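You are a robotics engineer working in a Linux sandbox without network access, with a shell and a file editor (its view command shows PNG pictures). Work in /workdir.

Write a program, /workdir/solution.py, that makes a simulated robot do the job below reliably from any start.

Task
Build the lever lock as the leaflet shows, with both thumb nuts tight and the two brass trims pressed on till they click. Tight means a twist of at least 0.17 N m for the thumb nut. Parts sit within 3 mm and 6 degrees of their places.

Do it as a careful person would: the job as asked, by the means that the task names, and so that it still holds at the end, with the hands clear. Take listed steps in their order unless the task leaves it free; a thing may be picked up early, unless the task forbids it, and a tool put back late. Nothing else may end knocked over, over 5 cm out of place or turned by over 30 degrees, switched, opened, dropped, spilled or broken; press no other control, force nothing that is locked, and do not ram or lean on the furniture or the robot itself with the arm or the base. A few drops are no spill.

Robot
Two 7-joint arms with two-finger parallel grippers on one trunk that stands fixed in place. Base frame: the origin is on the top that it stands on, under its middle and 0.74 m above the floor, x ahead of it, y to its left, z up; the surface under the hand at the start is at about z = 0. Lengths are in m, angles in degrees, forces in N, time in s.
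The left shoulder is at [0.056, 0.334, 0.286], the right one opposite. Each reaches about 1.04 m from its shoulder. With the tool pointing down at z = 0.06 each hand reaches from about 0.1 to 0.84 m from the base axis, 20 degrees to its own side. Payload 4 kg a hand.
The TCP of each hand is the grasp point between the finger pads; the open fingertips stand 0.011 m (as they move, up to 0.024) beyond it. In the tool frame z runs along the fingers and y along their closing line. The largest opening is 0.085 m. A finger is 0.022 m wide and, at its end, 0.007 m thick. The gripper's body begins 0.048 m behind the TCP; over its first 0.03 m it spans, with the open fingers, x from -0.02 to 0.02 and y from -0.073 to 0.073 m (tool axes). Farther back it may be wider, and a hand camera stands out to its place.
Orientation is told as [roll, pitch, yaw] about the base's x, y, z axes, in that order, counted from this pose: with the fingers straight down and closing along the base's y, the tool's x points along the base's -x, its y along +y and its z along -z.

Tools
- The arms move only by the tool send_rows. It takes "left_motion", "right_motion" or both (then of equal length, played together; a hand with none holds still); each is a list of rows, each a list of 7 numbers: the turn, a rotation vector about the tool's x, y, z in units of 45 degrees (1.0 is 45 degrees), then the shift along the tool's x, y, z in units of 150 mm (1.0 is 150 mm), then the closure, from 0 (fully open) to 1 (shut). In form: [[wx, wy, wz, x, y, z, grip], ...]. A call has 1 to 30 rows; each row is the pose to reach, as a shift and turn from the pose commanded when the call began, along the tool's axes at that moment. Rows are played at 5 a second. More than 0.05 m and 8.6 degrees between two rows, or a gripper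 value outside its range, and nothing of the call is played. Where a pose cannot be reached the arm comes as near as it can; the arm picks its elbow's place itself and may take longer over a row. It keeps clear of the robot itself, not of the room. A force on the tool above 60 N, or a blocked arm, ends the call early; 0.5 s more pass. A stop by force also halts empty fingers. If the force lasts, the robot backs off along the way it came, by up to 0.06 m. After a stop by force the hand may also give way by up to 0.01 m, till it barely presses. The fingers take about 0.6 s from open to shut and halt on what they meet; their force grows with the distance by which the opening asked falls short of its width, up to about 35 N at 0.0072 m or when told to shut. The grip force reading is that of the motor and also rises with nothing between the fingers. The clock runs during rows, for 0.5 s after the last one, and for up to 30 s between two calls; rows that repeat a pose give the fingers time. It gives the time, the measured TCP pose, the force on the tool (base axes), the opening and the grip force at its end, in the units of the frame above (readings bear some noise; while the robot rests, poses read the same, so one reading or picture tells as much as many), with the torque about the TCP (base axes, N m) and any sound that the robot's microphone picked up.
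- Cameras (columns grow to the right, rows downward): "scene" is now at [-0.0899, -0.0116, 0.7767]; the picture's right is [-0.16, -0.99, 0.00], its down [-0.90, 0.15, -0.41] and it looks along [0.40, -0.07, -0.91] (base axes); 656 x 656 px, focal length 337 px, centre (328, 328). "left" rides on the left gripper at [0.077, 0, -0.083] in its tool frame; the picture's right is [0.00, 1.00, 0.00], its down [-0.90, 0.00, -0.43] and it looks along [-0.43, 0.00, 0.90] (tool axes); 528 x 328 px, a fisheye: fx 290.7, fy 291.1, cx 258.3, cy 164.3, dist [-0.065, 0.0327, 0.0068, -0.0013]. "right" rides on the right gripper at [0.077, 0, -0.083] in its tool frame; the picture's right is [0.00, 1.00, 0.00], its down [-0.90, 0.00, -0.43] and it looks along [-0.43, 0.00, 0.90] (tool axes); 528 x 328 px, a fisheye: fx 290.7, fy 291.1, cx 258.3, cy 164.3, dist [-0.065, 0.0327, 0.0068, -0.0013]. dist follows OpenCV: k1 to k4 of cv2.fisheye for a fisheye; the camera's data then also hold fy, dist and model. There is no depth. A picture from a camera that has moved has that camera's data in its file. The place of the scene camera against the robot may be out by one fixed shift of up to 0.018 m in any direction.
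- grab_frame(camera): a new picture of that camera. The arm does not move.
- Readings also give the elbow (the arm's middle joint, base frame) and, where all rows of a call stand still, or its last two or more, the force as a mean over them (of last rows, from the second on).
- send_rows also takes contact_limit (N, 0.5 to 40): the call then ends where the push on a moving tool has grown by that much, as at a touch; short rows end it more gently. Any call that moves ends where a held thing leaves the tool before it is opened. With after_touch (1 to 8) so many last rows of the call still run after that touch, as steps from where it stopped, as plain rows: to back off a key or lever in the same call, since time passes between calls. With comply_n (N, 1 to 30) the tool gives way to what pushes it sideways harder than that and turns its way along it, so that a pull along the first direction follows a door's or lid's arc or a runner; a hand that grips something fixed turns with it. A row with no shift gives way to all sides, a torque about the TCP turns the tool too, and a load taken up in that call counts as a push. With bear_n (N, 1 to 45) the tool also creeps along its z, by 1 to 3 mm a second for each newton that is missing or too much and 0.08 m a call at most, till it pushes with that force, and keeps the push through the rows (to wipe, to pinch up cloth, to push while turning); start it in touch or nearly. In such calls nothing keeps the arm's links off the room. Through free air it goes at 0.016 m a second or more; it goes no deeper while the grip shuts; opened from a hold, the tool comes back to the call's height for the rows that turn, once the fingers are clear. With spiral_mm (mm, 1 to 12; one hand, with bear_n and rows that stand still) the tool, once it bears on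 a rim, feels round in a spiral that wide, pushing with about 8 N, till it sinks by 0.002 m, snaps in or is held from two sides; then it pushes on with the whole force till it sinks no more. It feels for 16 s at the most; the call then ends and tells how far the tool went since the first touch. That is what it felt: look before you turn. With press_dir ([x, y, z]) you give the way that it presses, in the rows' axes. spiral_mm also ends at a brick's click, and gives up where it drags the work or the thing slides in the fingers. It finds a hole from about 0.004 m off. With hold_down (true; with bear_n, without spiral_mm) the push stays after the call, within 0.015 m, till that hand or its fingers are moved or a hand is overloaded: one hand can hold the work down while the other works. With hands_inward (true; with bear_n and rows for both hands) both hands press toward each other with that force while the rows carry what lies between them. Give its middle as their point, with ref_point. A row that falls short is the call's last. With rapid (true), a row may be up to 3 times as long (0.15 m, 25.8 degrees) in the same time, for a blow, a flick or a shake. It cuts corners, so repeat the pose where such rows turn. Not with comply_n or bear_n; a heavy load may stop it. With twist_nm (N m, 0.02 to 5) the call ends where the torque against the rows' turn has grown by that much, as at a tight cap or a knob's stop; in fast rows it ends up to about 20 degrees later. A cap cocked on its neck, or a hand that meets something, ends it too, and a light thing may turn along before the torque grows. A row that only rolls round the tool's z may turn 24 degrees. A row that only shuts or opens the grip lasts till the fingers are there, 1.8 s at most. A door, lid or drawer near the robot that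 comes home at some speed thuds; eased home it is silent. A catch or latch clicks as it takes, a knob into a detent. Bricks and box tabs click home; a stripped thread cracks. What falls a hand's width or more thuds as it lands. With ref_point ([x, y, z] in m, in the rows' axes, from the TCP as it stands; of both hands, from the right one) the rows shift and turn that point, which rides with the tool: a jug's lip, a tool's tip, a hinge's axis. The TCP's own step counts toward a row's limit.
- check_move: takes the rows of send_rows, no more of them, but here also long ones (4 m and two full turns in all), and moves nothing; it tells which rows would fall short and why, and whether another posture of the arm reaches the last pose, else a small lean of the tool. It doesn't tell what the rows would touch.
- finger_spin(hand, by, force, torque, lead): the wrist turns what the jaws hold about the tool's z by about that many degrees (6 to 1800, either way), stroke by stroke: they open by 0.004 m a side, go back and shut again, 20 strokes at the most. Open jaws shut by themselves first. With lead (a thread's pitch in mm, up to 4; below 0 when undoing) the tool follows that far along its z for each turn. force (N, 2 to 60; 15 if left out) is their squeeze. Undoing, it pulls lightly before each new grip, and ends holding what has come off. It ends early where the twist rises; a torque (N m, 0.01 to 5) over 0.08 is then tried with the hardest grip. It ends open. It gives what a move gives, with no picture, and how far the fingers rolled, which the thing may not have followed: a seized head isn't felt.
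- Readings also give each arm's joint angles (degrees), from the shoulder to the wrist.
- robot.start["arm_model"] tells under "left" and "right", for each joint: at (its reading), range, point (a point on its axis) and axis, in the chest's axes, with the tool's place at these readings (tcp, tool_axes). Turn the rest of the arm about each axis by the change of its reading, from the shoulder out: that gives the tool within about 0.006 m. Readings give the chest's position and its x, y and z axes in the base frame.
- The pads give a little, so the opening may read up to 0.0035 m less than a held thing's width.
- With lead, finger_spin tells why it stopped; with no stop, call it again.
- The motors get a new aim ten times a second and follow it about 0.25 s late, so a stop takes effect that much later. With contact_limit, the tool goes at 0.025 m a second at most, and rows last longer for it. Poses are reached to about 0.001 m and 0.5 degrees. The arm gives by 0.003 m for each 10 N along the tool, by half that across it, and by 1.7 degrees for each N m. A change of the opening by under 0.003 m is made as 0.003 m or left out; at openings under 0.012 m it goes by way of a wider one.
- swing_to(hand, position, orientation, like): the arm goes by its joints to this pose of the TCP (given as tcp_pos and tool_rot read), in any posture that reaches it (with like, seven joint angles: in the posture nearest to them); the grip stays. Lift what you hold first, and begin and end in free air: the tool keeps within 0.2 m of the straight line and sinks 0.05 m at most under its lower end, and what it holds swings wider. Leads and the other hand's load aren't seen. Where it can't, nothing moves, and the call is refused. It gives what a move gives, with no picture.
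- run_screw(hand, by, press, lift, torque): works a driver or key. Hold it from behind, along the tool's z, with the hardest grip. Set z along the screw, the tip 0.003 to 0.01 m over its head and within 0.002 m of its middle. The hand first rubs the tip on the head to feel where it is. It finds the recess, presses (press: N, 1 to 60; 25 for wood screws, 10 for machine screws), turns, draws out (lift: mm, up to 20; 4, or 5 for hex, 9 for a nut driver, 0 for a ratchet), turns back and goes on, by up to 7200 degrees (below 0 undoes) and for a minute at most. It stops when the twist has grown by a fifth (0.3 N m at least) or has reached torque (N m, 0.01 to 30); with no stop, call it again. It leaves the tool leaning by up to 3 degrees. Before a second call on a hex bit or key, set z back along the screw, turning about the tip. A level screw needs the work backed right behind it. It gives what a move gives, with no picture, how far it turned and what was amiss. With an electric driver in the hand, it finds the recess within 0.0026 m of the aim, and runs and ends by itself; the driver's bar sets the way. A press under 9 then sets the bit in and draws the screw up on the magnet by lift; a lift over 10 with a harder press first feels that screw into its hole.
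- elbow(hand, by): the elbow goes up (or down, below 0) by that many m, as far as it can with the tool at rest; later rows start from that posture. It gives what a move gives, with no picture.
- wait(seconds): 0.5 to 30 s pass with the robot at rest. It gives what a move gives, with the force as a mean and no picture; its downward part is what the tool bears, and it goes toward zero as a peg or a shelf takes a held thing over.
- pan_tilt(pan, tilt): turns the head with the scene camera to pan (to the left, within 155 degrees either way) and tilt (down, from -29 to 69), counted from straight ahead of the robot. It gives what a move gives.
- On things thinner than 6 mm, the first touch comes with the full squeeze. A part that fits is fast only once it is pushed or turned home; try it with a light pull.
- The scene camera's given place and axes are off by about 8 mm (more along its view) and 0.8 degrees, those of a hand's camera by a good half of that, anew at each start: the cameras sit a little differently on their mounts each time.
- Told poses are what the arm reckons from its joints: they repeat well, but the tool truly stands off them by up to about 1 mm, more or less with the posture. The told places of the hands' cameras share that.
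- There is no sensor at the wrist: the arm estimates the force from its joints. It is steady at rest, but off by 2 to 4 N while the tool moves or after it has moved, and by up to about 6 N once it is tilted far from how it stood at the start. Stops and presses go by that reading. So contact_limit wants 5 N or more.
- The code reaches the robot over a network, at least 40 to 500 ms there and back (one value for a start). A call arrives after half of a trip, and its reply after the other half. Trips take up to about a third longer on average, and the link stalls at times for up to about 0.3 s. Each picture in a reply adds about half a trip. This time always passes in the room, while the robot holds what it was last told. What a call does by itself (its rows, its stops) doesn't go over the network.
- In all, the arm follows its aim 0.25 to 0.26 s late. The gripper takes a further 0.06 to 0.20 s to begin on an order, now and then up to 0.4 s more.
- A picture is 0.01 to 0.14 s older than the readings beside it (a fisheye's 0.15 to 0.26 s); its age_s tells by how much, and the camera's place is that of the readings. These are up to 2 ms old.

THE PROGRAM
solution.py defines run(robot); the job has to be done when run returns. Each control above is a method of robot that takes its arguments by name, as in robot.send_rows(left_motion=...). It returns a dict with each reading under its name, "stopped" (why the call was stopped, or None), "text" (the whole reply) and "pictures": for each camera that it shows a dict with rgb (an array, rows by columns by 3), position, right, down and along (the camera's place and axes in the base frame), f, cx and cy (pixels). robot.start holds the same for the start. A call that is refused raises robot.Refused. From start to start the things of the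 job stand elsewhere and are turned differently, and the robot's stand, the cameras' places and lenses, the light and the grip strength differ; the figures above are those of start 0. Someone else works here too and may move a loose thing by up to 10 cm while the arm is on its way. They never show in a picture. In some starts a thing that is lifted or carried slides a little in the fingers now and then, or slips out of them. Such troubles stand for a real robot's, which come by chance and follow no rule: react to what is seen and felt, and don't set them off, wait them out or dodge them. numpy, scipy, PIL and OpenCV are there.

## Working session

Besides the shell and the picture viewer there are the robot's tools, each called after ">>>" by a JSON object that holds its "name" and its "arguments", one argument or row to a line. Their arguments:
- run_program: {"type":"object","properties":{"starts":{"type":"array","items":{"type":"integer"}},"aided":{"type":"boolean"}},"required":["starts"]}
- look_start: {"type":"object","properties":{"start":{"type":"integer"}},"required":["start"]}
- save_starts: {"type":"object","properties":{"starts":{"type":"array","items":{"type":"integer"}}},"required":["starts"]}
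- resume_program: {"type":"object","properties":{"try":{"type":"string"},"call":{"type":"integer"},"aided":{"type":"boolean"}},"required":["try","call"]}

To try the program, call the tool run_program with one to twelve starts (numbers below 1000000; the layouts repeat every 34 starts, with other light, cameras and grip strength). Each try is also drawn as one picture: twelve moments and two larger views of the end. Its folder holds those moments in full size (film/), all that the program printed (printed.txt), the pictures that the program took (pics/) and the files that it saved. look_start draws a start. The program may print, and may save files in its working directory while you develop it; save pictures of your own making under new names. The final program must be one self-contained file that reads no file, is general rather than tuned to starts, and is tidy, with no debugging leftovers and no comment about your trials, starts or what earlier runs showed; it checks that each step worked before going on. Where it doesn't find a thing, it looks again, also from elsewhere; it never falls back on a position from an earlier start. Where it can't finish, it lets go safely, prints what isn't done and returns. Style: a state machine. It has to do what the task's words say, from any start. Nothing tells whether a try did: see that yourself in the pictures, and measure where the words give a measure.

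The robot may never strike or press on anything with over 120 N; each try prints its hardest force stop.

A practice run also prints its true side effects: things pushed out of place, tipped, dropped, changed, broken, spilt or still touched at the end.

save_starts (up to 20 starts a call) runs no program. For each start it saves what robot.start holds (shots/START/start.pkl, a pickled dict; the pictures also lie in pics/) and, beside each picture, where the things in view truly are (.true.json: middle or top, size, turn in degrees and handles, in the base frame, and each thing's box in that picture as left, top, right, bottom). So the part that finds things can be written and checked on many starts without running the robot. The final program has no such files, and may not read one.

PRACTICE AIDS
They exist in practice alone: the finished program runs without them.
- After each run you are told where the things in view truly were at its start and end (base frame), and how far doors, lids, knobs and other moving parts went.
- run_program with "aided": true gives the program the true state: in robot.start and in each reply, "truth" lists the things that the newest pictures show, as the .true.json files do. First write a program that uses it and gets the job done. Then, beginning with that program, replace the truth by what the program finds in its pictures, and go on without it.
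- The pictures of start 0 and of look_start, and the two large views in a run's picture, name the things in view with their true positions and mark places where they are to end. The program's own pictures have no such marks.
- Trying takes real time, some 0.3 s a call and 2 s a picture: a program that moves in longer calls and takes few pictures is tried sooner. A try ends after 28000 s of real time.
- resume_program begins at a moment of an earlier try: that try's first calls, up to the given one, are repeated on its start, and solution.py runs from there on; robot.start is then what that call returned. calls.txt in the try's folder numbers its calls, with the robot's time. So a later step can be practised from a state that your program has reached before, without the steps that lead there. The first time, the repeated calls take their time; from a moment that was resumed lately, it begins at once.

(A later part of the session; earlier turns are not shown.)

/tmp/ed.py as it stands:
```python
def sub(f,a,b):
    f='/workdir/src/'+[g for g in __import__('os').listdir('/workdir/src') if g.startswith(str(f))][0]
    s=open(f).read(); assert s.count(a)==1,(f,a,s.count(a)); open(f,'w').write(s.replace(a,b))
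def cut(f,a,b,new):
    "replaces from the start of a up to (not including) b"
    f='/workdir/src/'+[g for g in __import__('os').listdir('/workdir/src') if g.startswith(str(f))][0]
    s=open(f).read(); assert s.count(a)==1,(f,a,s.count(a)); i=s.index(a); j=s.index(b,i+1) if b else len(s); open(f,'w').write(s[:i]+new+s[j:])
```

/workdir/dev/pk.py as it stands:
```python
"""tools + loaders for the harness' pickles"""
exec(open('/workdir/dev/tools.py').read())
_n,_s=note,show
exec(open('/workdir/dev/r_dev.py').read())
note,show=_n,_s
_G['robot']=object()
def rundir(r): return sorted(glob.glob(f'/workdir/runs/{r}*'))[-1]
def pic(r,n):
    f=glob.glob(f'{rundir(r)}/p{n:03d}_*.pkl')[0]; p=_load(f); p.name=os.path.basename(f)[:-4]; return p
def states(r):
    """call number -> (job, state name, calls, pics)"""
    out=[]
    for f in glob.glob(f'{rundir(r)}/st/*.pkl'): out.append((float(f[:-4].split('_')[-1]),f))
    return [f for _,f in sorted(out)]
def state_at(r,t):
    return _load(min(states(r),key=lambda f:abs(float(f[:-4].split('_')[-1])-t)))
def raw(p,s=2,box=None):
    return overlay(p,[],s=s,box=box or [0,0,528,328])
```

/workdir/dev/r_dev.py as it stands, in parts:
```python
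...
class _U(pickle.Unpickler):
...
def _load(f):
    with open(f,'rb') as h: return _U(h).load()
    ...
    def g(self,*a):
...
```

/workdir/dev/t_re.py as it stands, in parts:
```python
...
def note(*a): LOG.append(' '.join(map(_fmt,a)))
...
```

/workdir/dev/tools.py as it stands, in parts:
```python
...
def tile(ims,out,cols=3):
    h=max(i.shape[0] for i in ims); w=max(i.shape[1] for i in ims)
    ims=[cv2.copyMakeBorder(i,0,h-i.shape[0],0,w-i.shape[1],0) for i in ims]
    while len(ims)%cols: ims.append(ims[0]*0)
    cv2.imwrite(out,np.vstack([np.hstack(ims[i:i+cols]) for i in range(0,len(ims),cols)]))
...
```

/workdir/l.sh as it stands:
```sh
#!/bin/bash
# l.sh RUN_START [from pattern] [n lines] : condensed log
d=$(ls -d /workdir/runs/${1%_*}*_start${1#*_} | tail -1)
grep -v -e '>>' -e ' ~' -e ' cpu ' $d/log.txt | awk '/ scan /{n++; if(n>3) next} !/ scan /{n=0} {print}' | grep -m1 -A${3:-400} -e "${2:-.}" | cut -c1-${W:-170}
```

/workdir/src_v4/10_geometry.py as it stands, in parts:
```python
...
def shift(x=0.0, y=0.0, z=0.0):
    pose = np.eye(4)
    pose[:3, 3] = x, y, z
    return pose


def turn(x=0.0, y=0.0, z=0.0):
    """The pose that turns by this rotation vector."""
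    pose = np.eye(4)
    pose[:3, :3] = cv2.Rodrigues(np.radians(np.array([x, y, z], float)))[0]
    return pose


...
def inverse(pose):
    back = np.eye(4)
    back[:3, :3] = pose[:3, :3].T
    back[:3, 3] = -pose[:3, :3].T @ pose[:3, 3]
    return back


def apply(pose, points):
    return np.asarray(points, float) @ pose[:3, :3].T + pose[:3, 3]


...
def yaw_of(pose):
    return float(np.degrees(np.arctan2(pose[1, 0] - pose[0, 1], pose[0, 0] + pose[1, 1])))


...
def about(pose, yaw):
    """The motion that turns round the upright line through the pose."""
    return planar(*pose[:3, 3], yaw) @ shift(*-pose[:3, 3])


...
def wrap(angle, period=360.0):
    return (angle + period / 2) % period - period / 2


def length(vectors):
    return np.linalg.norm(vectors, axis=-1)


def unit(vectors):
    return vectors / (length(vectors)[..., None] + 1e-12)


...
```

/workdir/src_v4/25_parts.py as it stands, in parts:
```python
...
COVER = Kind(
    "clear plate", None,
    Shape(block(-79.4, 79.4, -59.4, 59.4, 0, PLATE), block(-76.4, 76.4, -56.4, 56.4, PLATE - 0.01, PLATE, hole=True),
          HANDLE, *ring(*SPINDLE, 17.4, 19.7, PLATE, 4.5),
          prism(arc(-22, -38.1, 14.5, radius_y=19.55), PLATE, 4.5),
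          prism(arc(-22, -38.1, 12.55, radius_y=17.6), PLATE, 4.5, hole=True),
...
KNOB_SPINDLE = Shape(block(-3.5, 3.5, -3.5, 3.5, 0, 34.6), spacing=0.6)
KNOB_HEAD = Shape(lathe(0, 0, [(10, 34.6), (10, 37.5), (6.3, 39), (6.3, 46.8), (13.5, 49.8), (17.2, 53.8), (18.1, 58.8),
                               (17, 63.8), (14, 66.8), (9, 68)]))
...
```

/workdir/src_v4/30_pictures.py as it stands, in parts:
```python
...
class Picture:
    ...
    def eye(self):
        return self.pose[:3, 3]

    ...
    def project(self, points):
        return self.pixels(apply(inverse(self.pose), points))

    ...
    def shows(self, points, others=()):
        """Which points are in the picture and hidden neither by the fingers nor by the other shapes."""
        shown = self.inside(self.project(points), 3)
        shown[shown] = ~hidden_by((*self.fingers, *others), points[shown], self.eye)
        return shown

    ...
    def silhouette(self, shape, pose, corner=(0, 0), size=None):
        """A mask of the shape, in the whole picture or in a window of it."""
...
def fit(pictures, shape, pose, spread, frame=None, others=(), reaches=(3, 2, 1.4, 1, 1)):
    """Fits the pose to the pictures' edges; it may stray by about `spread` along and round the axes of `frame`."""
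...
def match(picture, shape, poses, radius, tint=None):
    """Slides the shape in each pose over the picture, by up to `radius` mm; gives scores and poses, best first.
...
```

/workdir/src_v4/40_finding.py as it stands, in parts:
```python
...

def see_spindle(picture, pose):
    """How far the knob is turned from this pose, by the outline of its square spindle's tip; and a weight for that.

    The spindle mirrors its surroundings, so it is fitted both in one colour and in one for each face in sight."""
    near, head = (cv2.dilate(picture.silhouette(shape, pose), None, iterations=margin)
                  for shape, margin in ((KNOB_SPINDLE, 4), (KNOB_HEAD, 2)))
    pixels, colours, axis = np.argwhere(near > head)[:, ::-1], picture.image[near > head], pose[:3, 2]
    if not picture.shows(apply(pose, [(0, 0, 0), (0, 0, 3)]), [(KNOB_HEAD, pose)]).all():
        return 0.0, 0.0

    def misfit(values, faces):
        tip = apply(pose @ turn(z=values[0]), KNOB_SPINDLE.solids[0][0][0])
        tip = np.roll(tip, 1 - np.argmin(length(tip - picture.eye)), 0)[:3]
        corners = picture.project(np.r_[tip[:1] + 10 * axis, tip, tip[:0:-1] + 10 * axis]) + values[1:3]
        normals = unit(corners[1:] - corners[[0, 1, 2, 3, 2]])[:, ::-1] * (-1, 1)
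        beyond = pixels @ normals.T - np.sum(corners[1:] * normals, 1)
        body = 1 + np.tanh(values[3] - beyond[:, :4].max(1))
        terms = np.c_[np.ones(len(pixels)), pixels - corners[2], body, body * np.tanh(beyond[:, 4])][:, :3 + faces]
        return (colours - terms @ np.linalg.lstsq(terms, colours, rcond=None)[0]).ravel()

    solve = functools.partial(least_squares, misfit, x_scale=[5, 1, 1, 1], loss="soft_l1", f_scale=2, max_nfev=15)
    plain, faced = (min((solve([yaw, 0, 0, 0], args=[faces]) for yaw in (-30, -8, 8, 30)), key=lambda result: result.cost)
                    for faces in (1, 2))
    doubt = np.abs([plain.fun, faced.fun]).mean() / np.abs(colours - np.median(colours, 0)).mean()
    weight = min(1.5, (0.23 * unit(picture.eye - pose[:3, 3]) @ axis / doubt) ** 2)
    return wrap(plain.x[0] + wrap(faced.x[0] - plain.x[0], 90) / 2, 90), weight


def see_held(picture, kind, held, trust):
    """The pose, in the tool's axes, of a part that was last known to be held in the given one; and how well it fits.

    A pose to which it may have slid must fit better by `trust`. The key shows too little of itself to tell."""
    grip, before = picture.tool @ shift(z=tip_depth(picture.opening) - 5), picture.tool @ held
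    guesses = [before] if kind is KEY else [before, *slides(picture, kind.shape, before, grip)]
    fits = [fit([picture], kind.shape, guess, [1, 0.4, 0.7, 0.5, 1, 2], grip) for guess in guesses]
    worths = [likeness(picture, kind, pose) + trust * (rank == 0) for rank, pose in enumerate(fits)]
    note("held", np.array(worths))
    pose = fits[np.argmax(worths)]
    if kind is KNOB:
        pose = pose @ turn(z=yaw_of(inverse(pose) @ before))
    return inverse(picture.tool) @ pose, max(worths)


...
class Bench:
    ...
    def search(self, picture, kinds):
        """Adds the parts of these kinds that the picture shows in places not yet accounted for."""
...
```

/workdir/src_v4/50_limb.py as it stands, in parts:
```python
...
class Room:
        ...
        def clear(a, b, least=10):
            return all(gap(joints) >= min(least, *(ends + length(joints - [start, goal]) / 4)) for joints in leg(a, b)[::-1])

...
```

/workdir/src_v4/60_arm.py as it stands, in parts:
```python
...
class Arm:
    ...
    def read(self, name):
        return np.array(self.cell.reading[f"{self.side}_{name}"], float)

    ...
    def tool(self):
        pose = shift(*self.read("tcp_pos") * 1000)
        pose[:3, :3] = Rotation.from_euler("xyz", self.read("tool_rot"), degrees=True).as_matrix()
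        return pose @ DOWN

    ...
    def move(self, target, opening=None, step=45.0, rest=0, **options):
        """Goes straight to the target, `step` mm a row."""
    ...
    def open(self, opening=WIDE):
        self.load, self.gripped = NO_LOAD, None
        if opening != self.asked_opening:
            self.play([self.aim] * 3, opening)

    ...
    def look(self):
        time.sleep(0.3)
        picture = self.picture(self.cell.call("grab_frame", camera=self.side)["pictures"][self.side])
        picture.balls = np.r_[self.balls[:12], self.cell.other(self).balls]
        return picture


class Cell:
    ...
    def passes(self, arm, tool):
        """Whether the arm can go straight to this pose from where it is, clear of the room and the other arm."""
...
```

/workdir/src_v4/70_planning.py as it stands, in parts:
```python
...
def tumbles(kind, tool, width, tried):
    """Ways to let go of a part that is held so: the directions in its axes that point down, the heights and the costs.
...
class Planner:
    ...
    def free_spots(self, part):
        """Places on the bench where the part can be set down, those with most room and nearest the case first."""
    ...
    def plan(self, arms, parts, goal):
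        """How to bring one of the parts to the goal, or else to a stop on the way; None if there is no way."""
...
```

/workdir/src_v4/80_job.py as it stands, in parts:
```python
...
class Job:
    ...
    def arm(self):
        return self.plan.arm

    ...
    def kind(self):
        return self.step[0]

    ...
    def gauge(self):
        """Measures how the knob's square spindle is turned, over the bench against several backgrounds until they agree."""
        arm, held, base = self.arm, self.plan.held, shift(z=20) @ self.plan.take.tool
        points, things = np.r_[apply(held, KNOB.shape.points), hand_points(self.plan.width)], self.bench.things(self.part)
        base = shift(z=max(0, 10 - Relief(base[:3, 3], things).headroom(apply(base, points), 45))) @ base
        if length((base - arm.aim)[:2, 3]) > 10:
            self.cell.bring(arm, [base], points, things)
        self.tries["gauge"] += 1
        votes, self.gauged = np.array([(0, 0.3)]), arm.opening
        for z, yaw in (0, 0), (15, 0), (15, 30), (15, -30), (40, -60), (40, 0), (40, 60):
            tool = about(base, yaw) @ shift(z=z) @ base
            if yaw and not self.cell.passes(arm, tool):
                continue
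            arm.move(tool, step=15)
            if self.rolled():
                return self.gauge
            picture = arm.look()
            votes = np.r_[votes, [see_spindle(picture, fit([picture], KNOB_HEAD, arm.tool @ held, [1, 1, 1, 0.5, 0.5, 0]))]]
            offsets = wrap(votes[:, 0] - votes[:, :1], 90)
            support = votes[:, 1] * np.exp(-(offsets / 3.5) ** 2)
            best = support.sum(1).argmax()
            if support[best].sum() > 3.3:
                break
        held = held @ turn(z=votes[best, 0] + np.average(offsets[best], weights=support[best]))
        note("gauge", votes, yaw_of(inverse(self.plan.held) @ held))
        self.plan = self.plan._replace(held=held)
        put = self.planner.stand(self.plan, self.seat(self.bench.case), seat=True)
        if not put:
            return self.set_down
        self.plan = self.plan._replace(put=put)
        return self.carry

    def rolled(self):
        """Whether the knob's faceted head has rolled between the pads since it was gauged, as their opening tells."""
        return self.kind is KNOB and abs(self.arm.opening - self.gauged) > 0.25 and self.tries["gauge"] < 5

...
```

View /workdir/v/m.png

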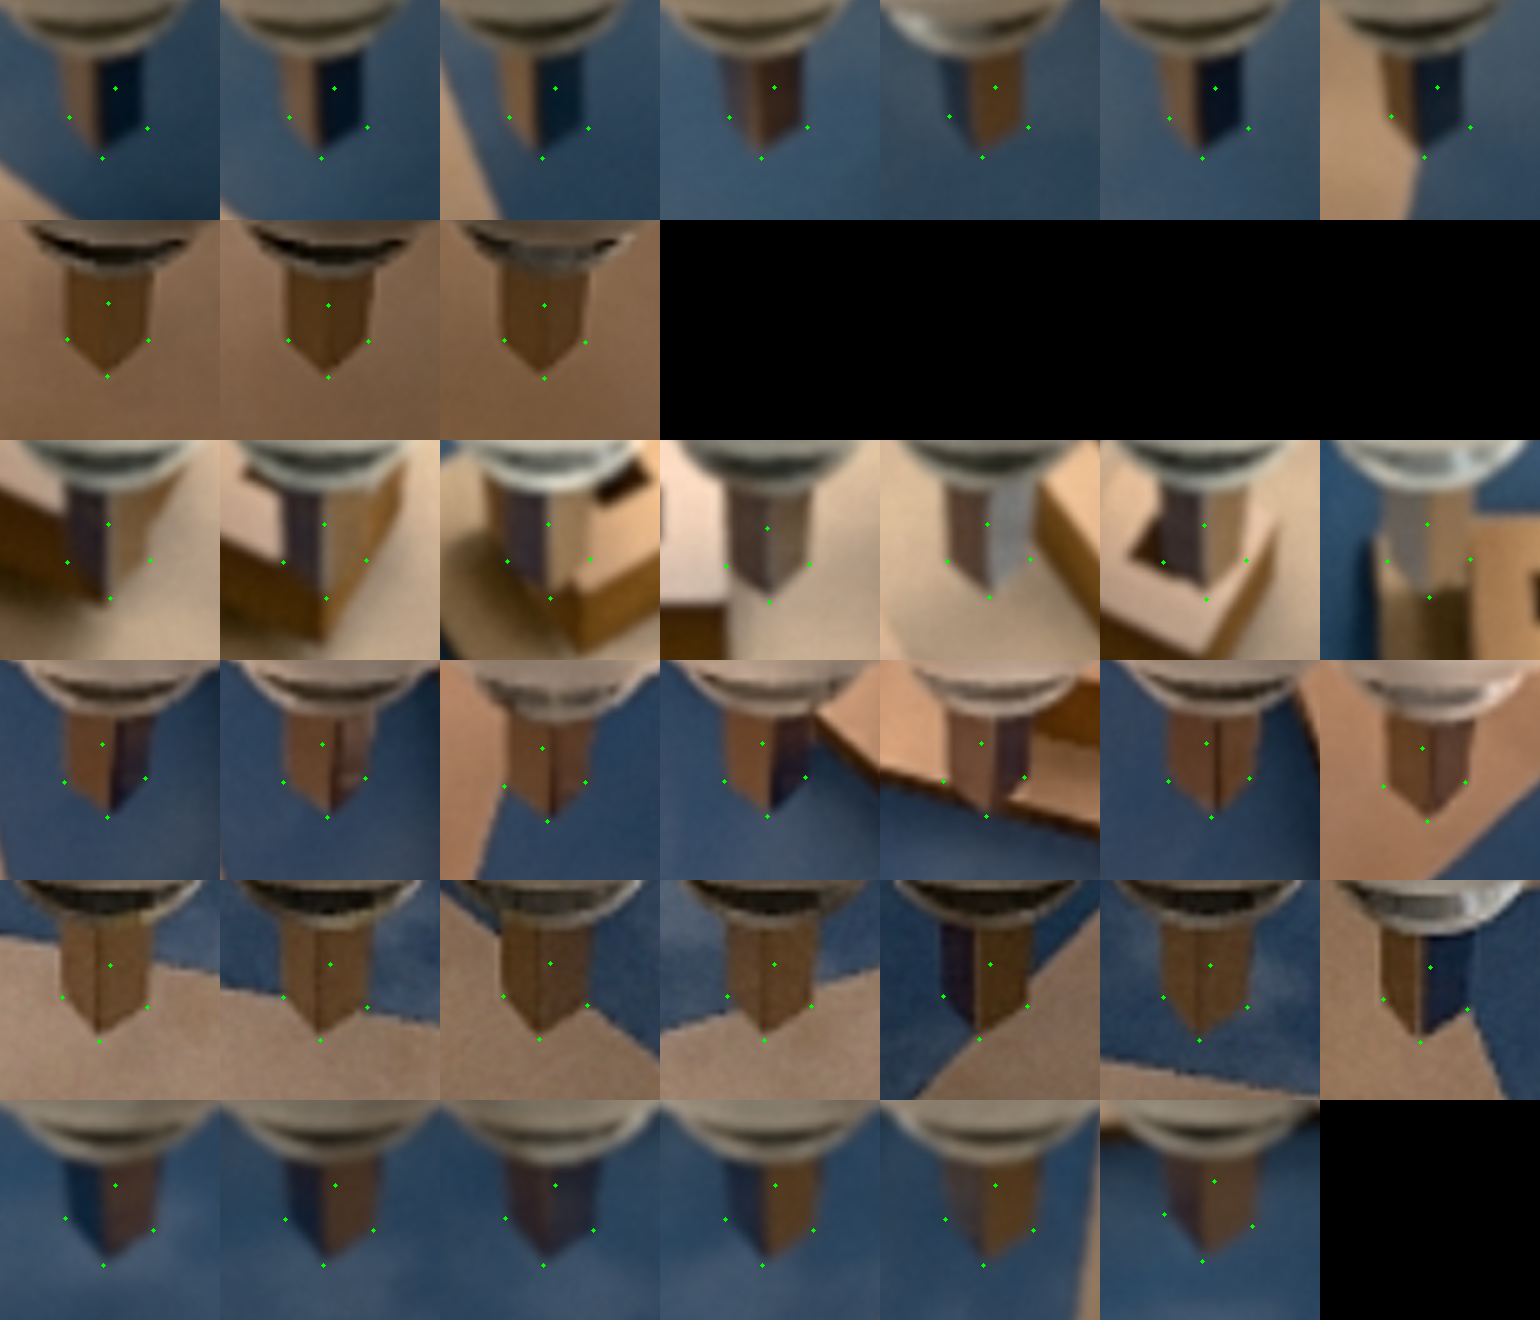

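```bash
cd /workdir; cat > dev/t_sp4.py <<'EOF'
exec(open('/workdir/dev/t_sp.py').read().split("if __name__")[0])
D=_load('dev/spdata.pkl')
def joint(pictures, poses, gamma=1.0, ridge=True, quad=False, margin=4, blur=True, grow=0, floor=1.0, power=1.0, shade=False, full=False):
    picture=pictures[0]
    held=np.mean([inverse(p.tool)@q for p,q in zip(pictures,poses)],0)
    pose=picture.tool@held
    near, head = (cv2.dilate(picture.silhouette(shape, pose), None, iterations=m) for shape, m in ((KNOB_SPINDLE, margin), (KNOB_HEAD, 2)))
    pixels, axis = np.argwhere(near > head)[:, ::-1], pose[:3, 2]
    colours=np.stack([p.image[near>head] for p in pictures],1)
    colours=255*(colours/255)**gamma
    colours=(colours/ (gamma*(colours.mean((0,2))[:,None]/255)**(1-1/gamma))).reshape(len(pixels),-1)
    n=len(pictures)
    def misfit(values, weights):
        tip = apply(pose @ turn(z=values[0]), KNOB_SPINDLE.solids[0][0][0])
        tip = np.roll(tip, 1 - np.argmin(length(tip - picture.eye)), 0)[:3]
        corners = picture.project(np.r_[tip[:1] + 10 * axis, tip, tip[:0:-1] + 10 * axis]) + values[1:3]
        normals = unit(corners[1:] - corners[[0, 1, 2, 3, 2]])[:, ::-1] * (-1, 1)
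        beyond = pixels @ normals.T - np.sum(corners[1:] * normals, 1)
        k=np.exp(values[4]) if blur else 1
        body = np.prod((1 + np.tanh(k*(values[3] - beyond[:, :4])))/2,1)
        xy=(pixels-corners[2])/10
        bg=np.c_[np.ones(len(pixels)),xy]
        if quad: bg=np.c_[bg,xy**2,xy[:,0]*xy[:,1]]
        side=np.tanh(k*beyond[:,4])
        terms=np.c_[bg*(1-body)[:,None],body,body*side]
        if ridge: terms=np.c_[terms,body*(1-side**2)]
        if shade: terms=np.c_[terms,body*xy[:,1],body*side*xy[:,1]]
        r=(colours - terms @ np.linalg.lstsq(terms, colours, rcond=None)[0]).reshape(len(pixels),n,3)
        return np.r_[(r*weights[:,None]).ravel(),grow*values[3],values[4]*3]
    res=[]
    for yaw in (-30,-8,8,30):
        x=np.array([yaw,0,0,0,0.]); w=np.ones(n)
        for it in range(3):
            r=misfit(x,np.ones(n))[:-2].reshape(len(pixels),n,3); sc=np.sqrt(np.mean(r**2,(0,2))+floor**2); w=sc**-power*sc.min()**(power-1)
            s=least_squares(misfit,x,x_scale=[5,1,1,1,1],loss='soft_l1',f_scale=1,max_nfev=8,args=[w]); x=s.x
        r=misfit(x,np.ones(n))[:-2].reshape(len(pixels),n,3); sc=np.sqrt(np.mean(r**2,(0,2))+floor**2)
        sd=np.sqrt(np.linalg.inv(s.jac.T@s.jac+1e-6*np.eye(5))[0,0])
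        res.append((np.log(sc).sum(),x,sd))
    _,x,sd=min(res,key=lambda a:a[0])
    return wrap(x[0],90),sd,x
def run(show=False,**k):
    E=[]
    for name,G in D:
        t=G[0][2]; p,pose,_=G[0]; e=apply(inverse(pose@turn(z=t)),p.eye); view=wrap(np.degrees(np.arctan2(e[1],e[0])),90)
        y,sd,x=joint([g[0] for g in G],[g[1] for g in G],**k); E.append((wrap(y-t,90),sd,view))
        if show: print('%5s view %3.0f n %d err %5.1f sd %.2f'%(name,view,len(G),E[-1][0],sd),x[1:].round(2))
    E=np.array(E); c=np.abs(E[:,2])>20
    print(k,'corner-on rms %.2f max %.1f | face-on rms %.2f max %.1f'%(np.sqrt(np.mean(E[c,0]**2)),np.abs(E[c,0]).max(),np.sqrt(np.mean(E[~c,0]**2)),np.abs(E[~c,0]).max()),flush=True)
    return E
if __name__=='__main__':
    t=time.time(); run(True); print(time.time()-t)
EOF
OMP_NUM_THREADS=1 python dev/t_sp4.py
```

```text
  1.0 view  37 n 5 err  -0.5 sd 0.12 [0.36 0.69 0.19 0.45]
  1.1 view  37 n 5 err   0.1 sd 0.15 [-0.16  0.57 -0.03  0.37]
  3.0 view -35 n 5 err  -0.7 sd 0.12 [0.24 0.13 0.02 0.14]
  3.1 view  43 n 5 err   0.3 sd 0.16 [-0.45  0.77  0.04  0.14]
  3.2 view  20 n 5 err   0.8 sd 0.13 [0.38 0.63 0.13 0.09]
  6.0 view -43 n 5 err   1.4 sd 0.16 [0.24 0.42 0.17 0.26]
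  6.1 view -42 n 5 err  -0.6 sd 0.13 [ 0.67 -0.01 -0.03  0.39]
  6.2 view  34 n 5 err  -0.4 sd 0.16 [0.39 0.01 0.03 0.38]
 11.0 view -45 n 5 err  -0.8 sd 0.20 [ 0.29 -0.07 -0.08 -0.12]
 11.1 view  34 n 5 err  -2.1 sd 0.13 [-0.1   0.23 -0.04  0.22]
 11.2 view  35 n 5 err  -0.3 sd 0.16 [-0.27  0.68  0.11  0.35]
 12.0 view  36 n 5 err  -0.8 sd 0.31 [-0.21 -0.04  0.2  -0.34]
 12.1 view  29 n 5 err  -0.5 sd 0.21 [0.04 0.37 0.03 0.28]
 12.2 view -20 n 5 err   1.1 sd 0.15 [0.12 0.64 0.23 0.25]
 18.0 view -38 n 5 err   1.3 sd 0.24 [ 0.15  0.27 -0.02 -0.2 ]
 18.1 view -40 n 5 err   1.3 sd 0.10 [-0.09  0.45 -0.01  0.06]
 18.2 view -21 n 5 err   0.7 sd 0.11 [0.61 0.31 0.11 0.12]
 25.0 view -33 n 5 err   0.5 sd 0.17 [-0.3   0.64 -0.05  0.23]
 25.1 view -43 n 5 err   0.2 sd 0.13 [ 0.49  0.25 -0.    0.22]
 25.2 view  -2 n 5 err   2.0 sd 0.16 [0.5  0.91 0.66 0.33]
 28.0 view -36 n 5 err  -2.1 sd 0.41 [ 0.3   0.12  0.02 -0.32]
  138 view -14 n 3 err   0.4 sd 0.20 [-0.44  0.5   0.19  0.23]
  139 view -40 n 3 err   0.9 sd 0.20 [-0.21 -0.13  0.07  0.06]
  141 view -43 n 7 err  -0.9 sd 0.19 [-0.62  0.71  0.08  0.19]
  144 view -45 n 7 err  -0.5 sd 0.19 [0.28 2.47 0.14 0.06]
  145 view  -8 n 4 err  -1.7 sd 0.35 [ 0.82  0.36  0.35 -0.25]
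  146 view -44 n 7 err   0.8 sd 0.09 [-0.85  0.06  0.14  0.4 ]
  150 view -35 n 7 err   0.4 sd 0.23 [-0.11  0.38 -0.05 -0.16]
  152 view -42 n 3 err   0.6 sd 0.13 [0.32 0.19 0.06 0.03]
  174 view -44 n 4 err  -0.7 sd 0.23 [-0.77  0.26 -0.   -0.2 ]
  189 view  15 n 5 err   3.8 sd 0.14 [-0.68  0.31  0.33  0.12]
  190 view  36 n 3 err   0.2 sd 0.23 [-0.15 -0.25 -0.03  0.32]
  192 view  44 n 3 err  -0.3 sd 0.23 [ 0.56  0.38  0.1  -0.02]
  219 view -31 n 7 err   2.8 sd 0.16 [ 0.89  0.47 -0.08 -0.39]
  229 view  43 n 3 err   0.3 sd 0.19 [0.54 0.19 0.05 0.24]
  230 view  43 n 7 err   2.8 sd 0.41 [ 0.26 -0.57 -0.32 -0.27]
  231 view  39 n 7 err   2.5 sd 0.14 [-0.57  0.38  0.14 -0.06]
  233 view -39 n 7 err  -1.2 sd 0.18 [0.15 0.57 0.06 0.21]
  234 view -37 n 6 err   0.9 sd 0.22 [-0.49  0.6   0.01 -0.41]
  235 view -45 n 4 err  -0.6 sd 0.29 [0.79 0.27 0.06 0.29]
  236 view  40 n 3 err  -0.7 sd 0.17 [ 0.34  0.35 -0.1   0.32]
  237 view  45 n 5 err   0.5 sd 0.18 [0.03 0.08 0.01 0.39]
{} corner-on rms 1.14 max 2.8 | face-on rms 1.97 max 3.8
7.988276243209839
```

```bash
cd /workdir; cat > dev/tmp.py <<'EOF'
exec(open('/workdir/dev/t_sp4.py').read().split("if __name__=='__main__':\n    t=")[0])
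for k in ([dict(gamma=2.2),dict(gamma=1.5),dict(ridge=False),dict(quad=True),dict(margin=3),dict(blur=False),dict(grow=10)] if sys.argv[1]=='a' else [dict(power=2),dict(power=0),dict(shade=True),dict(floor=0.3),dict(floor=3),dict(gamma=2.2,shade=True,quad=True),dict(gamma=2.2,margin=3,grow=10)]):
    E=run(**k); print('    ',E[-9:,0].round(1))
EOF
export OMP_NUM_THREADS=1; python dev/tmp.py a > /tmp/a.txt & python dev/tmp.py b; wait; cat /tmp/a.txt
```

```text
{'power': 2} corner-on rms 1.21 max 3.5 | face-on rms 1.95 max 3.8
     [ 2.6  0.3  3.5  2.8 -1.3  0.7 -0.5 -0.7  0.5]
{'power': 0} corner-on rms 1.11 max 2.9 | face-on rms 2.05 max 4.0
     [ 2.9  0.3  2.9  2.  -1.2  0.9 -0.7 -0.7  0.5]
{'shade': True} corner-on rms 1.86 max 9.3 | face-on rms 1.96 max 3.9
     [ 2.8  0.3 -9.3  2.3 -1.3  0.7 -0.3 -0.7  0.4]
{'floor': 0.3} corner-on rms 1.14 max 2.8 | face-on rms 1.97 max 3.8
     [ 2.7  0.3  2.8  2.5 -1.2  0.8 -0.6 -0.7  0.5]
{'floor': 3} corner-on rms 1.13 max 2.9 | face-on rms 1.98 max 3.9
     [ 2.9  0.2  2.8  2.4 -1.2  0.9 -0.6 -0.6  0.5]
{'gamma': 2.2, 'shade': True, 'quad': True} corner-on rms 0.97 max 2.7 | face-on rms 8.80 max 21.3
     [ 0.9  0.1  2.7  1.5 -1.2  1.6 -0.4 -0.1  0.5]
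{'gamma': 2.2, 'margin': 3, 'grow': 10} corner-on rms 0.99 max 3.5 | face-on rms 3.09 max 7.1
     [ 0.8  0.2  3.5  1.6 -1.2  1.3 -0.6  0.2  0.6]
{'gamma': 2.2} corner-on rms 1.03 max 3.7 | face-on rms 3.06 max 7.0
     [ 0.9  0.2  3.7  1.8 -1.3  1.3 -0.6  0.1  0.6]
{'gamma': 1.5} corner-on rms 1.06 max 3.3 | face-on rms 1.45 max 2.2
     [ 1.7  0.2  3.3  2.2 -1.2  1.1 -0.6 -0.3  0.5]
{'ridge': False} corner-on rms 1.69 max 4.8 | face-on rms 2.39 max 4.8
     [ 2.2  0.1 -1.5 -1.6 -0.9 -0.5 -0.3 -1.7  0.8]
{'quad': True} corner-on rms 1.06 max 2.7 | face-on rms 3.15 max 6.1
     [ 2.7  0.2  1.9  2.2 -1.2  1.2 -0.5 -0.6  0.5]
{'margin': 3} corner-on rms 1.10 max 2.7 | face-on rms 1.96 max 3.8
     [ 2.7  0.2  2.7  2.3 -1.2  0.9 -0.5 -0.6  0.5]
{'blur': False} corner-on rms 0.96 max 2.6 | face-on rms 2.94 max 5.7
     [ 2.6  0.1  1.2  2.2 -1.3  0.2 -0.3 -0.2  0.3]
{'grow': 10} corner-on rms 1.14 max 2.8 | face-on rms 1.96 max 3.8
     [ 2.8  0.3  2.8  2.5 -1.2  0.9 -0.6 -0.7  0.5]
```

```bash
cd /workdir; cat dev/ed.py; cat > /tmp/e1.py <<'EOF'
exec(open('/workdir/dev/ed.py').read())
cut(40,'def see_spindle','def see_held','''def see_spindle(pictures, held):
    """How far the held knob is turned from this pose, by the tip of its square spindle in these pictures.

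    The spindle mirrors its surroundings: its faces, the edge between them and the ground have other colours in each."""
    first, pose = pictures[0], pictures[0].tool @ held
    if not first.shows(apply(pose, [(0, 0, 0), (0, 0, 3)]), [(KNOB_HEAD, pose)]).all():
        return 0.0
    near, head = (cv2.dilate(first.silhouette(shape, pose), None, iterations=margin)
                  for shape, margin in ((KNOB_SPINDLE, 3), (KNOB_HEAD, 2)))
    pixels, axis = np.argwhere(near > head)[:, ::-1], 10 * pose[:3, 2]
    light = np.hstack([(picture.image[near > head] / picture.image[near > head].mean()) ** 1.6 for picture in pictures])

    def misfit(values):
        yaw, across, down, swell, sharpness = values
        tip = apply(pose @ turn(z=yaw), KNOB_SPINDLE.solids[0][0][0])
        tip = np.roll(tip, 1 - np.argmin(length(tip - first.eye)), 0)[:3]
        corners = first.project(np.r_[tip[:1] + axis, tip, tip[:0:-1] + axis]) + (across, down)
        normals = unit(corners[1:] - corners[[0, 1, 2, 3, 2]])[:, ::-1] * (-1, 1)
        beyond = np.tanh(np.exp(sharpness) * (pixels @ normals.T - np.sum(corners[1:] * normals, 1) - swell * (np.arange(5) < 4)))
        body = np.prod((1 - beyond[:, :4]) / 2, 1, keepdims=True)
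        terms = np.c_[(1 - body) * np.c_[np.ones(len(pixels)), pixels - corners[2]], body * beyond[:, 4:] ** np.arange(3)]
        return np.r_[(light - terms @ np.linalg.lstsq(terms, light, rcond=None)[0]).ravel(), 0.15 * values[3:]]

    fits = (least_squares(misfit, [yaw, 0, 0, 0, 0], x_scale=[5, 1, 1, 1, 1], loss="soft_l1", f_scale=0.04, max_nfev=25)
            for yaw in (-30, -8, 8, 30))
    return wrap(min(fits, key=lambda result: result.cost).x[0], 90)


''')
cut(80,'        self.tries["gauge"] += 1','        self.plan = self.plan._replace(held=held)\n        put','''        self.tries["gauge"] += 1
        self.gauged, pictures = arm.opening, []
        for z, yaw in (0, 0), (15, 0), (15, 30), (15, -30), (40, -60), (40, 0), (40, 60):
            tool = about(base, yaw) @ shift(z=z) @ base
            if not yaw or self.cell.passes(arm, tool):
                arm.move(tool, step=15)
                if self.rolled():
                    return self.gauge
                pictures.append(arm.look())
        heads = [inverse(picture.tool) @ fit([picture], KNOB_HEAD, picture.tool @ held, [1, 1, 1, 0.5, 0.5, 0]) for picture in pictures]
        held = held @ turn(z=see_spindle(pictures, np.median(heads, 0)))
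        note("gauge", yaw_of(inverse(self.plan.held) @ held), np.array([see_spindle(pictures[k::2], np.median(heads, 0)) for k in (0, 1)]))
''')
sub(80,'over the bench against several backgrounds until they agree.','over the bench against several backgrounds.')
EOF
python /tmp/e1.py; cat > dev/tmp.py <<'EOF'
exec(open('/workdir/dev/t_sp.py').read().split("if __name__")[0])
D=_load('dev/spdata.pkl'); E=[]; t0=time.time()
for name,G in D:
    t=G[0][2]; p,pose,_=G[0]; e=apply(inverse(pose@turn(z=t)),p.eye); view=wrap(np.degrees(np.arctan2(e[1],e[0])),90)
    P=[g[0] for g in G]; H=np.median([inverse(p.tool)@q for p,q,_ in G],0)
    E.append((wrap(see_spindle(P,H)-t,90),view,*[wrap(see_spindle(P[k::2],H)-t,90) for k in (0,1)]))
    if np.abs(np.array(E[-1])[[0,2,3]]).max()>2: print(name,np.round(E[-1],1))
E=np.array(E); print(np.sqrt(np.mean(E**2,0)),time.time()-t0)
EOF
OMP_NUM_THREADS=1 python dev/tmp.py
```

```text
def sub(f,a,b):
    f='/workdir/src/'+[g for g in __import__('os').listdir('/workdir/src') if g.startswith(str(f))][0]
    s=open(f).read(); assert s.count(a)==1,(f,a,s.count(a)); open(f,'w').write(s.replace(a,b))
def cut(f,a,b,new):
    "replaces from the start of a up to (not including) b"
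    f='/workdir/src/'+[g for g in __import__('os').listdir('/workdir/src') if g.startswith(str(f))][0]
    s=open(f).read(); assert s.count(a)==1,(f,a,s.count(a)); i=s.index(a); j=s.index(b,i+1) if b else len(s); open(f,'w').write(s[:i]+new+s[j:])
11.0 [ -0.8 -44.9   0.   -3. ]
11.1 [-2.2 34.5 -1.3 -3. ]
25.2 [ 2.1 -2.   1.9  2.3]
28.0 [ -0.9 -36.4   0.2  -3.5]
145 [-6.9 -8.2 -0.  -8.8]
189 [ 2.3 15.   2.4  2. ]
219 [  1.8 -31.4   2.3   1. ]
230 [  3.   43.3   2.3 -43.2]
231 [ 1.8 38.9  1.5  2.9]
[ 1.51 36.68  1.02  6.92] 15.848330736160278
```

```bash
cd /workdir; W=200 ./l.sh 028_215 "plan clear plate" 70
```

```text
534 1057s plan clear plate left 3.70 True 10.00 10.00 2.21 0.89 13.80 0.00
539 1069s close look 0.66 [-1.49 -0.00 0.00] [-0.00 0.00 -0.16] 0
542 1076s down [-0.62 -0.34 0.02] 23.80 23.90
543 1078s closed 14.00 13.80 [0.10 -1.20 1.20]
558 1099s held [0.62 0.77 0.75 0.63]
558 1099s align 0.32 [-0.45 0.25 -0.36] held 0.77 [1.19 -0.05 3.44] [-0.13 -2.52 0.02]
558 1099s slid 0.69
561 1107s insert [0.84 0.68 10.16] [0.40 0.30 -0.60]
563 1109s held [0.45 0.51 0.51 0.46]
563 1109s align 0.37 [0.69 -0.10 0.88] held 0.51 [-0.23 0.17 -4.91] [-0.18 2.72 -0.29]
563 1109s slid 0.92
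566 1116s insert [0.74 0.62 13.84] [-1.20 0.60 0.90]
568 1118s held [0.49 0.41 0.44 0.42]
568 1118s align 0.31 [0.47 0.05 0.01] held 0.49 [-0.07 0.06 0.12] [0.03 -0.46 0.09]
571 1126s insert [0.87 0.81 14.07] [0.90 -1.60 -0.60]
573 1127s held [0.52 0.50 0.42 0.49]
573 1127s align 0.34 [0.33 -0.31 0.19] held 0.52 [-0.06 0.16 0.22] [0.04 -0.07 -0.17]
576 1135s insert [-0.22 0.59 13.98] [1.60 -1.10 -0.40]
578 1136s held [0.52 0.47 0.45 0.49]
578 1136s align 0.32 [-0.32 -0.16 -0.62] held 0.52 [0.01 0.02 0.14] [-0.06 0.03 -0.05]
581 1144s insert [0.13 -0.24 17.26] [0.70 -2.00 1.00]
583 1145s held [0.53 0.50 0.50 0.43]
583 1145s align 0.36 [0.72 -0.02 0.44] held 0.53 [0.02 0.03 0.18] [-0.00 0.03 -0.01]
586 1152s insert [0.71 0.24 13.01] [0.30 -0.50 -0.50]
588 1154s held [0.52 0.50 0.46 0.45]
588 1154s align 0.32 [-0.21 0.00 0.01] held 0.52 [-0.01 -0.00 0.03] [0.00 -0.01 -0.00]
591 1162s insert [0.28 0.49 16.01] [-0.90 0.00 -1.60]
593 1163s held [0.51 0.47 0.46 0.45]
593 1163s align 0.34 [0.69 -0.21 0.95] held 0.51 [0.04 0.01 0.03] [0.00 0.02 -0.05]
596 1170s insert [0.31 0.32 15.65] [-0.70 -2.30 0.70]
598 1171s held [0.52 0.50 0.48 0.46]
598 1171s align 0.29 [0.01 -0.02 0.28] held 0.52 [0.00 0.02 0.10] [0.00 -0.02 -0.00]
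601 1179s insert [0.03 0.04 16.31] [0.70 -0.90 0.70]
603 1180s held [0.51 0.49 0.46 0.44]
603 1180s align 0.38 [1.17 0.07 1.48] held 0.51 [0.01 -0.03 0.08] [-0.06 0.04 -0.05]
606 1188s insert [0.11 0.52 14.93] [-0.90 -1.10 0.20]
607 1189s TROUBLE insert it does not go into its place
607 1189s TROUBLE set_down there is no place to set it down
```

```bash
cd /workdir; cat > dev/tmp.py <<'EOF'
exec(open('/workdir/dev/pk.py').read())
job,name,_,n=state_at('028_start215',1189); print(name)
P=job.planner; plan=job.plan
print(P.free_spots(plan.part))
d,h,c=tumbles(COVER,inverse(plan.held),plan.width,[]); print(np.c_[d,h,c][:4])
print(inverse(plan.held), apply(inverse(job.bench.case),plan.take.pose[:3,3]))
for p in job.bench.loose: print(p.kind.name, apply(inverse(job.bench.case),p.middle))
ims=[]
for k in range(n-9,n-6):
    p=pic('028_start215',k); ims.append(raw(p,2))
tile(ims,'v/m.png',2)
EOF
OMP_NUM_THREADS=1 python dev/tmp.py; ls runs/028_start215/o*align* | tail -12
```

```text
recover
[[ 343.02  200.68    0.  ]
 [ 313.02  290.68    0.  ]
 [ 253.02 -399.32    0.  ]]
[[-0.   -0.   -1.    0.    0.03]
 [-0.17  0.01 -0.99  0.    0.34]
 [ 0.26  0.   -0.96  0.    0.72]
 [ 0.14 -0.3  -0.95  0.    0.85]]
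[[ 0.99 -0.01 -0.17 -3.98]
 [-0.01 -1.    0.01 12.38]
 [-0.17 -0.   -0.99 30.99]
 [ 0.    0.    0.    1.  ]] [256.34 -40.06   0.  ]
thumb nut [-138.18   43.87    6.5 ]
round trim [-195.66  189.61    3.85]
thumb nut [-334.61  200.28    6.5 ]
oval trim [-254.35 -112.82    3.85]
knob [ 92.56 -66.36  34.  ]
lever board [ -7.8  147.29   8.  ]
key [182.98 176.67  43.9 ]
key board [212.58 147.15  16.5 ]
clear plate [256.34 -40.06   8.25]
runs/028_start215/o062_align.jpg
runs/028_start215/o065_align.jpg
runs/028_start215/o068_align.jpg
runs/028_start215/o069_align.jpg
runs/028_start215/o070_align.jpg
runs/028_start215/o071_align.jpg
runs/028_start215/o072_align.jpg
runs/028_start215/o073_align.jpg
runs/028_start215/o074_align.jpg
runs/028_start215/o075_align.jpg
runs/028_start215/o076_align.jpg
runs/028_start215/o077_align.jpg
```

```bash
cd /workdir; cat > dev/t_ins.py <<'EOF'
import re,glob,sys,os,collections
import numpy as np
G=collections.defaultdict(list)
for d in sorted(sum((glob.glob(f'runs/{g}_*') for g in sys.argv[1:]),[])):
    if not os.path.exists(d+'/log.txt'): continue
    W={}
    for blk in open(d+'/text.txt').read().split('\n#'):
        m=re.match(r'#?(\d+) ',blk)
        if m: W[int(m[1])]={s:float(x[1])*1000 for s in ('left','right') if (x:=re.search(s+r'_width: ([\d.]+)',blk))}
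    seq=[]
    def flush():
        if len(seq)>1: print(d[5:8],d[-3:],kind,'w0 %.1f'%w0,' '.join(seq))
        if seq and final: G[kind].append(last)
        seq.clear()
    for l in open(d+'/log.txt'):
        if m:=re.match(r'(\d+) \d+s plan (.*) (left|right) \S+ (True|False)',l): flush(); kind,side,final=m[2],m[3],m[4]=='True'
        if m:=re.match(r'(\d+) \d+s closed ([\d.]+)',l): w0=float(m[2])
        if ' slid ' in l: seq.append('S') if seq else None
        if m:=re.match(r'(\d+) \d+s insert \[(\S+) (\S+) (\S+)\]',l):
            last=float(m[4])
            if final: seq.append('%.1f(%+.1f)'%(last,W[int(m[1])].get(side,0)-w0))
    flush()
for k,v in G.items(): print(k,len(v),np.percentile(v,[0,10,50,90,100]).round(1))
EOF
python dev/t_ins.py 026 027 028
```

```text
026 143 key barrel w0 17.0 3.0(-0.3) S 3.7(-0.3)
026 143 key barrel w0 16.7 3.1(+0.0) S 4.6(+0.0) 4.4(+0.0) 4.3(+0.0) 4.3(+0.0) 4.4(+0.0) 4.4(+0.0) 4.2(+0.0) 4.1(+0.0) 4.6(+0.0) 1.8(+0.0)
026 143 key barrel w0 17.0 3.6(+0.0) S 2.1(-0.3)
026 143 key barrel w0 17.0 2.6(-0.3) S 2.7(-0.3)
026 143 key barrel w0 16.7 2.9(+0.0) S -2.1(+0.0)
026 143 key barrel w0 16.7 3.0(+0.0) S -2.4(+0.0)
026 143 key barrel w0 16.7 3.2(+0.0) S -0.2(+0.0)
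026 143 clear plate w0 13.9 7.3(-0.0) S 0.7(-0.0)
026 143 round trim w0 32.5 3.1(-0.6) 2.9(-0.6)
026 143 key w0 4.7 19.2(+0.0) 19.2(+0.0) 19.1(+0.0) 19.1(+0.0) 19.3(+0.0) 18.8(+0.0) 19.0(+0.0) 35.9(+0.0) 34.8(+0.0) 37.5(+0.0) 1.1(+0.0)
026 144 key barrel w0 16.8 2.7(+0.0) -1.0(+0.0)
027 174 spring w0 12.9 9.5(+0.0) 9.6(+0.0) 8.5(+0.0) 10.9(+0.0) 9.3(+0.0) 9.1(+0.0) 0.5(+0.0)
027 174 dead bolt w0 28.1 19.1(+0.0) 17.2(+0.0) -1.6(+0.0)
027 174 key barrel w0 16.8 2.5(+0.0) -1.1(+0.0)
027 174 clear plate w0 14.0 1.6(+0.0) 0.4(+0.0)
027 174 round trim w0 32.4 3.9(+0.0) 2.7(+0.0)
027 181 spring w0 12.9 2.5(+0.0) S 0.3(+0.0)
027 190 round trim w0 32.4 3.0(+0.0) 3.0(+0.0) 3.0(+0.0)
027 191 key barrel w0 17.2 2.6(+0.0) 2.5(+0.0) -1.1(+0.0)
027 192 clear plate w0 14.0 5.5(+0.0) S 0.6(+0.0)
027 194 thumb nut w0 23.1 9.7(-0.0) 9.2(-0.0) 8.9(-0.0)
027 194 thumb nut w0 23.1 9.3(-0.0) S -0.1(-0.0)
028 215 snib w0 28.1 1.7(+0.0) 2.0(+0.0) 27.0(+0.0) 1.9(+0.0) 2.7(+0.0) 2.2(+0.0) 28.3(+0.0) 2.6(+0.0) 28.2(+0.0) 3.4(+0.0) 3.9(+0.0)
028 215 clear plate w0 14.0 10.2(+0.4) S 13.8(+0.4) 14.1(+0.4) 14.0(+0.4) 17.3(+0.4) 13.0(+0.4) 16.0(+0.4) 15.7(+0.4) 16.3(+0.4) 14.9(+0.4)
028 219 knob w0 35.5 17.6(+0.0) 18.1(+0.0) 18.1(+0.0) 18.9(+0.0) 18.4(+0.0) 19.9(+0.0) 34.5(+0.0) 1.6(+0.0)
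028 229 spring w0 12.7 8.4(+0.0) 8.0(+0.0) 0.0(+0.0)
028 230 spring w0 13.3 2.6(-0.6) S 1.1(-0.6)
028 233 key barrel w0 16.8 3.3(+0.0) S -2.2(+0.0)
028 234 round trim w0 32.4 3.6(+0.0) 3.7(+0.0) 3.9(+0.0) 3.8(+0.0) 3.5(+0.0) 4.2(+0.0) 4.2(+0.0) 3.8(+0.0) 3.8(+0.0) 3.6(+0.0) 1.1(+0.0)
028 235 key barrel w0 16.8 3.0(+0.0) -0.8(+0.0)
028 237 dead bolt w0 28.1 12.4(+0.0) S -0.2(+0.0)
spring 35 [-2.2 -1.6 -0.5  0.5  1.7]
latch bolt 32 [-2.4 -1.6 -0.6  0.2  1.3]
snib 33 [-1.7 -1.2 -0.3  0.2  3.9]
follower 29 [-1.6 -1.  -0.5  0.1  0.7]
dead bolt 29 [-1.8 -1.6 -0.7 -0.4  0.1]
red lever 29 [-2.5 -2.3 -1.9 -1.1  0. ]
blue lever 29 [-2.4 -2.2 -1.7 -1.3 -1.2]
yellow lever 29 [-2.2 -2.  -1.8 -1.4 -1.1]
green lever 27 [-2.1 -1.8 -1.5 -0.9  0.3]
purple lever 27 [-2.3 -2.2 -1.7 -1.3 -0.2]
sleeve 54 [-2.7 -2.4 -1.9 -0.2  0.6]
key barrel 33 [-2.4 -1.3 -0.3  1.5  3.7]
clear plate 25 [-0.5 -0.3  0.2  0.8 14.9]
thumb nut 62 [-1.5 -0.1  7.2  8.   9. ]
oval trim 23 [1.2 1.2 1.6 2.1 2.2]
round trim 24 [0.7 1.1 2.2 2.8 3. ]
key 23 [-1.9 -1.4 -0.6  0.1  1. ]
knob 22 [-2.3 -1.1  0.1  0.7  1.6]
```

```bash
cd /workdir; grep -h -A3 REFUSED runs/028_*/log.txt | cut -c1-330; echo; grep -n "fell short\|falls short\|short" runs/028_*/log.txt | cut -c1-260 | head -20
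```

```text
119 275s REFUSED swing_to swing_to was refused: it found no way there; nothing moved {'hand': 'right', 'position': [0.244, 0.262, 0.2], 'orientation': [-0.001, -0.005, -111.503], 'like': [72.62, 47.718, -0.0, 53.177, 0.0, 79.105, -4.131]}
124 285s identify [0.26 0.37 0.46 0.59 0.43 0.26]
124 285s examined 0.59 [188.38 16.87 37.04] [28.07 -343.52 26.04] 149.77 [48.30 150.56]
124 285s cpu 8.35
--
308 939s REFUSED swing_to swing_to was refused: it found no way there; nothing moved {'hand': 'right', 'position': [0.149, 0.363, 0.14], 'orientation': [0.876, -10.688, 158.495], 'like': [77.875, 64.053, -0.003, 30.663, -10.733, 84.493, -98.347]}
309 939s TROUBLE approach swing_to was refused: it found no way there; nothing moved
309 939s >> recover 3
311 944s >> choose 3
--
335 651s REFUSED send_rows send_rows was refused: row 1 steps farther than a row can; nothing moved {'contact_limit': 6}
336 651s TROUBLE grasp send_rows was refused: row 1 steps farther than a row can; nothing moved
336 651s >> recover 11
338 653s >> choose 11
--
544 1221s REFUSED swing_to swing_to was refused: it found no way there; nothing moved {'hand': 'right', 'position': [0.136, 0.406, 0.14], 'orientation': [-0.0, 15.0, -48.847], 'like': [79.054, 63.168, -0.011, 33.609, -12.239, 74.229, 54.506]}
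545 1221s TROUBLE approach swing_to was refused: it found no way there; nothing moved
545 1221s >> recover 15
546 1223s >> choose 15
--
547 1239s REFUSED swing_to swing_to was refused: it found no way there; nothing moved {'hand': 'right', 'position': [0.135, 0.405, 0.14], 'orientation': [-0.0, 15.0, -63.847], 'like': [80.385, 59.787, -0.016, 41.01, -9.425, 67.221, 38.507]}
548 1239s TROUBLE approach swing_to was refused: it found no way there; nothing moved
548 1239s >> recover 15
549 1241s >> choose 15
--
57 195s REFUSED swing_to swing_to was refused: it found no way there; nothing moved {'hand': 'right', 'position': [0.068, 0.198, 0.14], 'orientation': [0.0, 5.0, -135.244], 'like': [79.666, 38.033, -18.9, 87.297, 18.962, 54.405, -60.543]}
58 195s TROUBLE approach swing_to was refused: it found no way there; nothing moved
58 195s >> recover 1
59 197s >> choose 1
--
382 729s REFUSED swing_to swing_to was refused: it found no way there; nothing moved {'hand': 'right', 'position': [0.138, 0.426, 0.14], 'orientation': [-0.0, 15.0, -69.69], 'like': [77.929, 64.286, -13.051, 32.273, 5.043, 70.687, 26.901]}
383 729s TROUBLE approach swing_to was refused: it found no way there; nothing moved
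383 729s >> recover 12
384 730s >> choose 12
--
384 730s REFUSED swing_to swing_to was refused: it found no way there; nothing moved {'hand': 'right', 'position': [0.138, 0.426, 0.14], 'orientation': [0.0, -15.0, 110.31], 'like': [77.926, 64.281, -13.051, 32.287, 5.043, 70.678, -153.098]}
385 730s TROUBLE approach swing_to was refused: it found no way there; nothing moved
385 730s >> recover 12
386 734s >> choose 12
```

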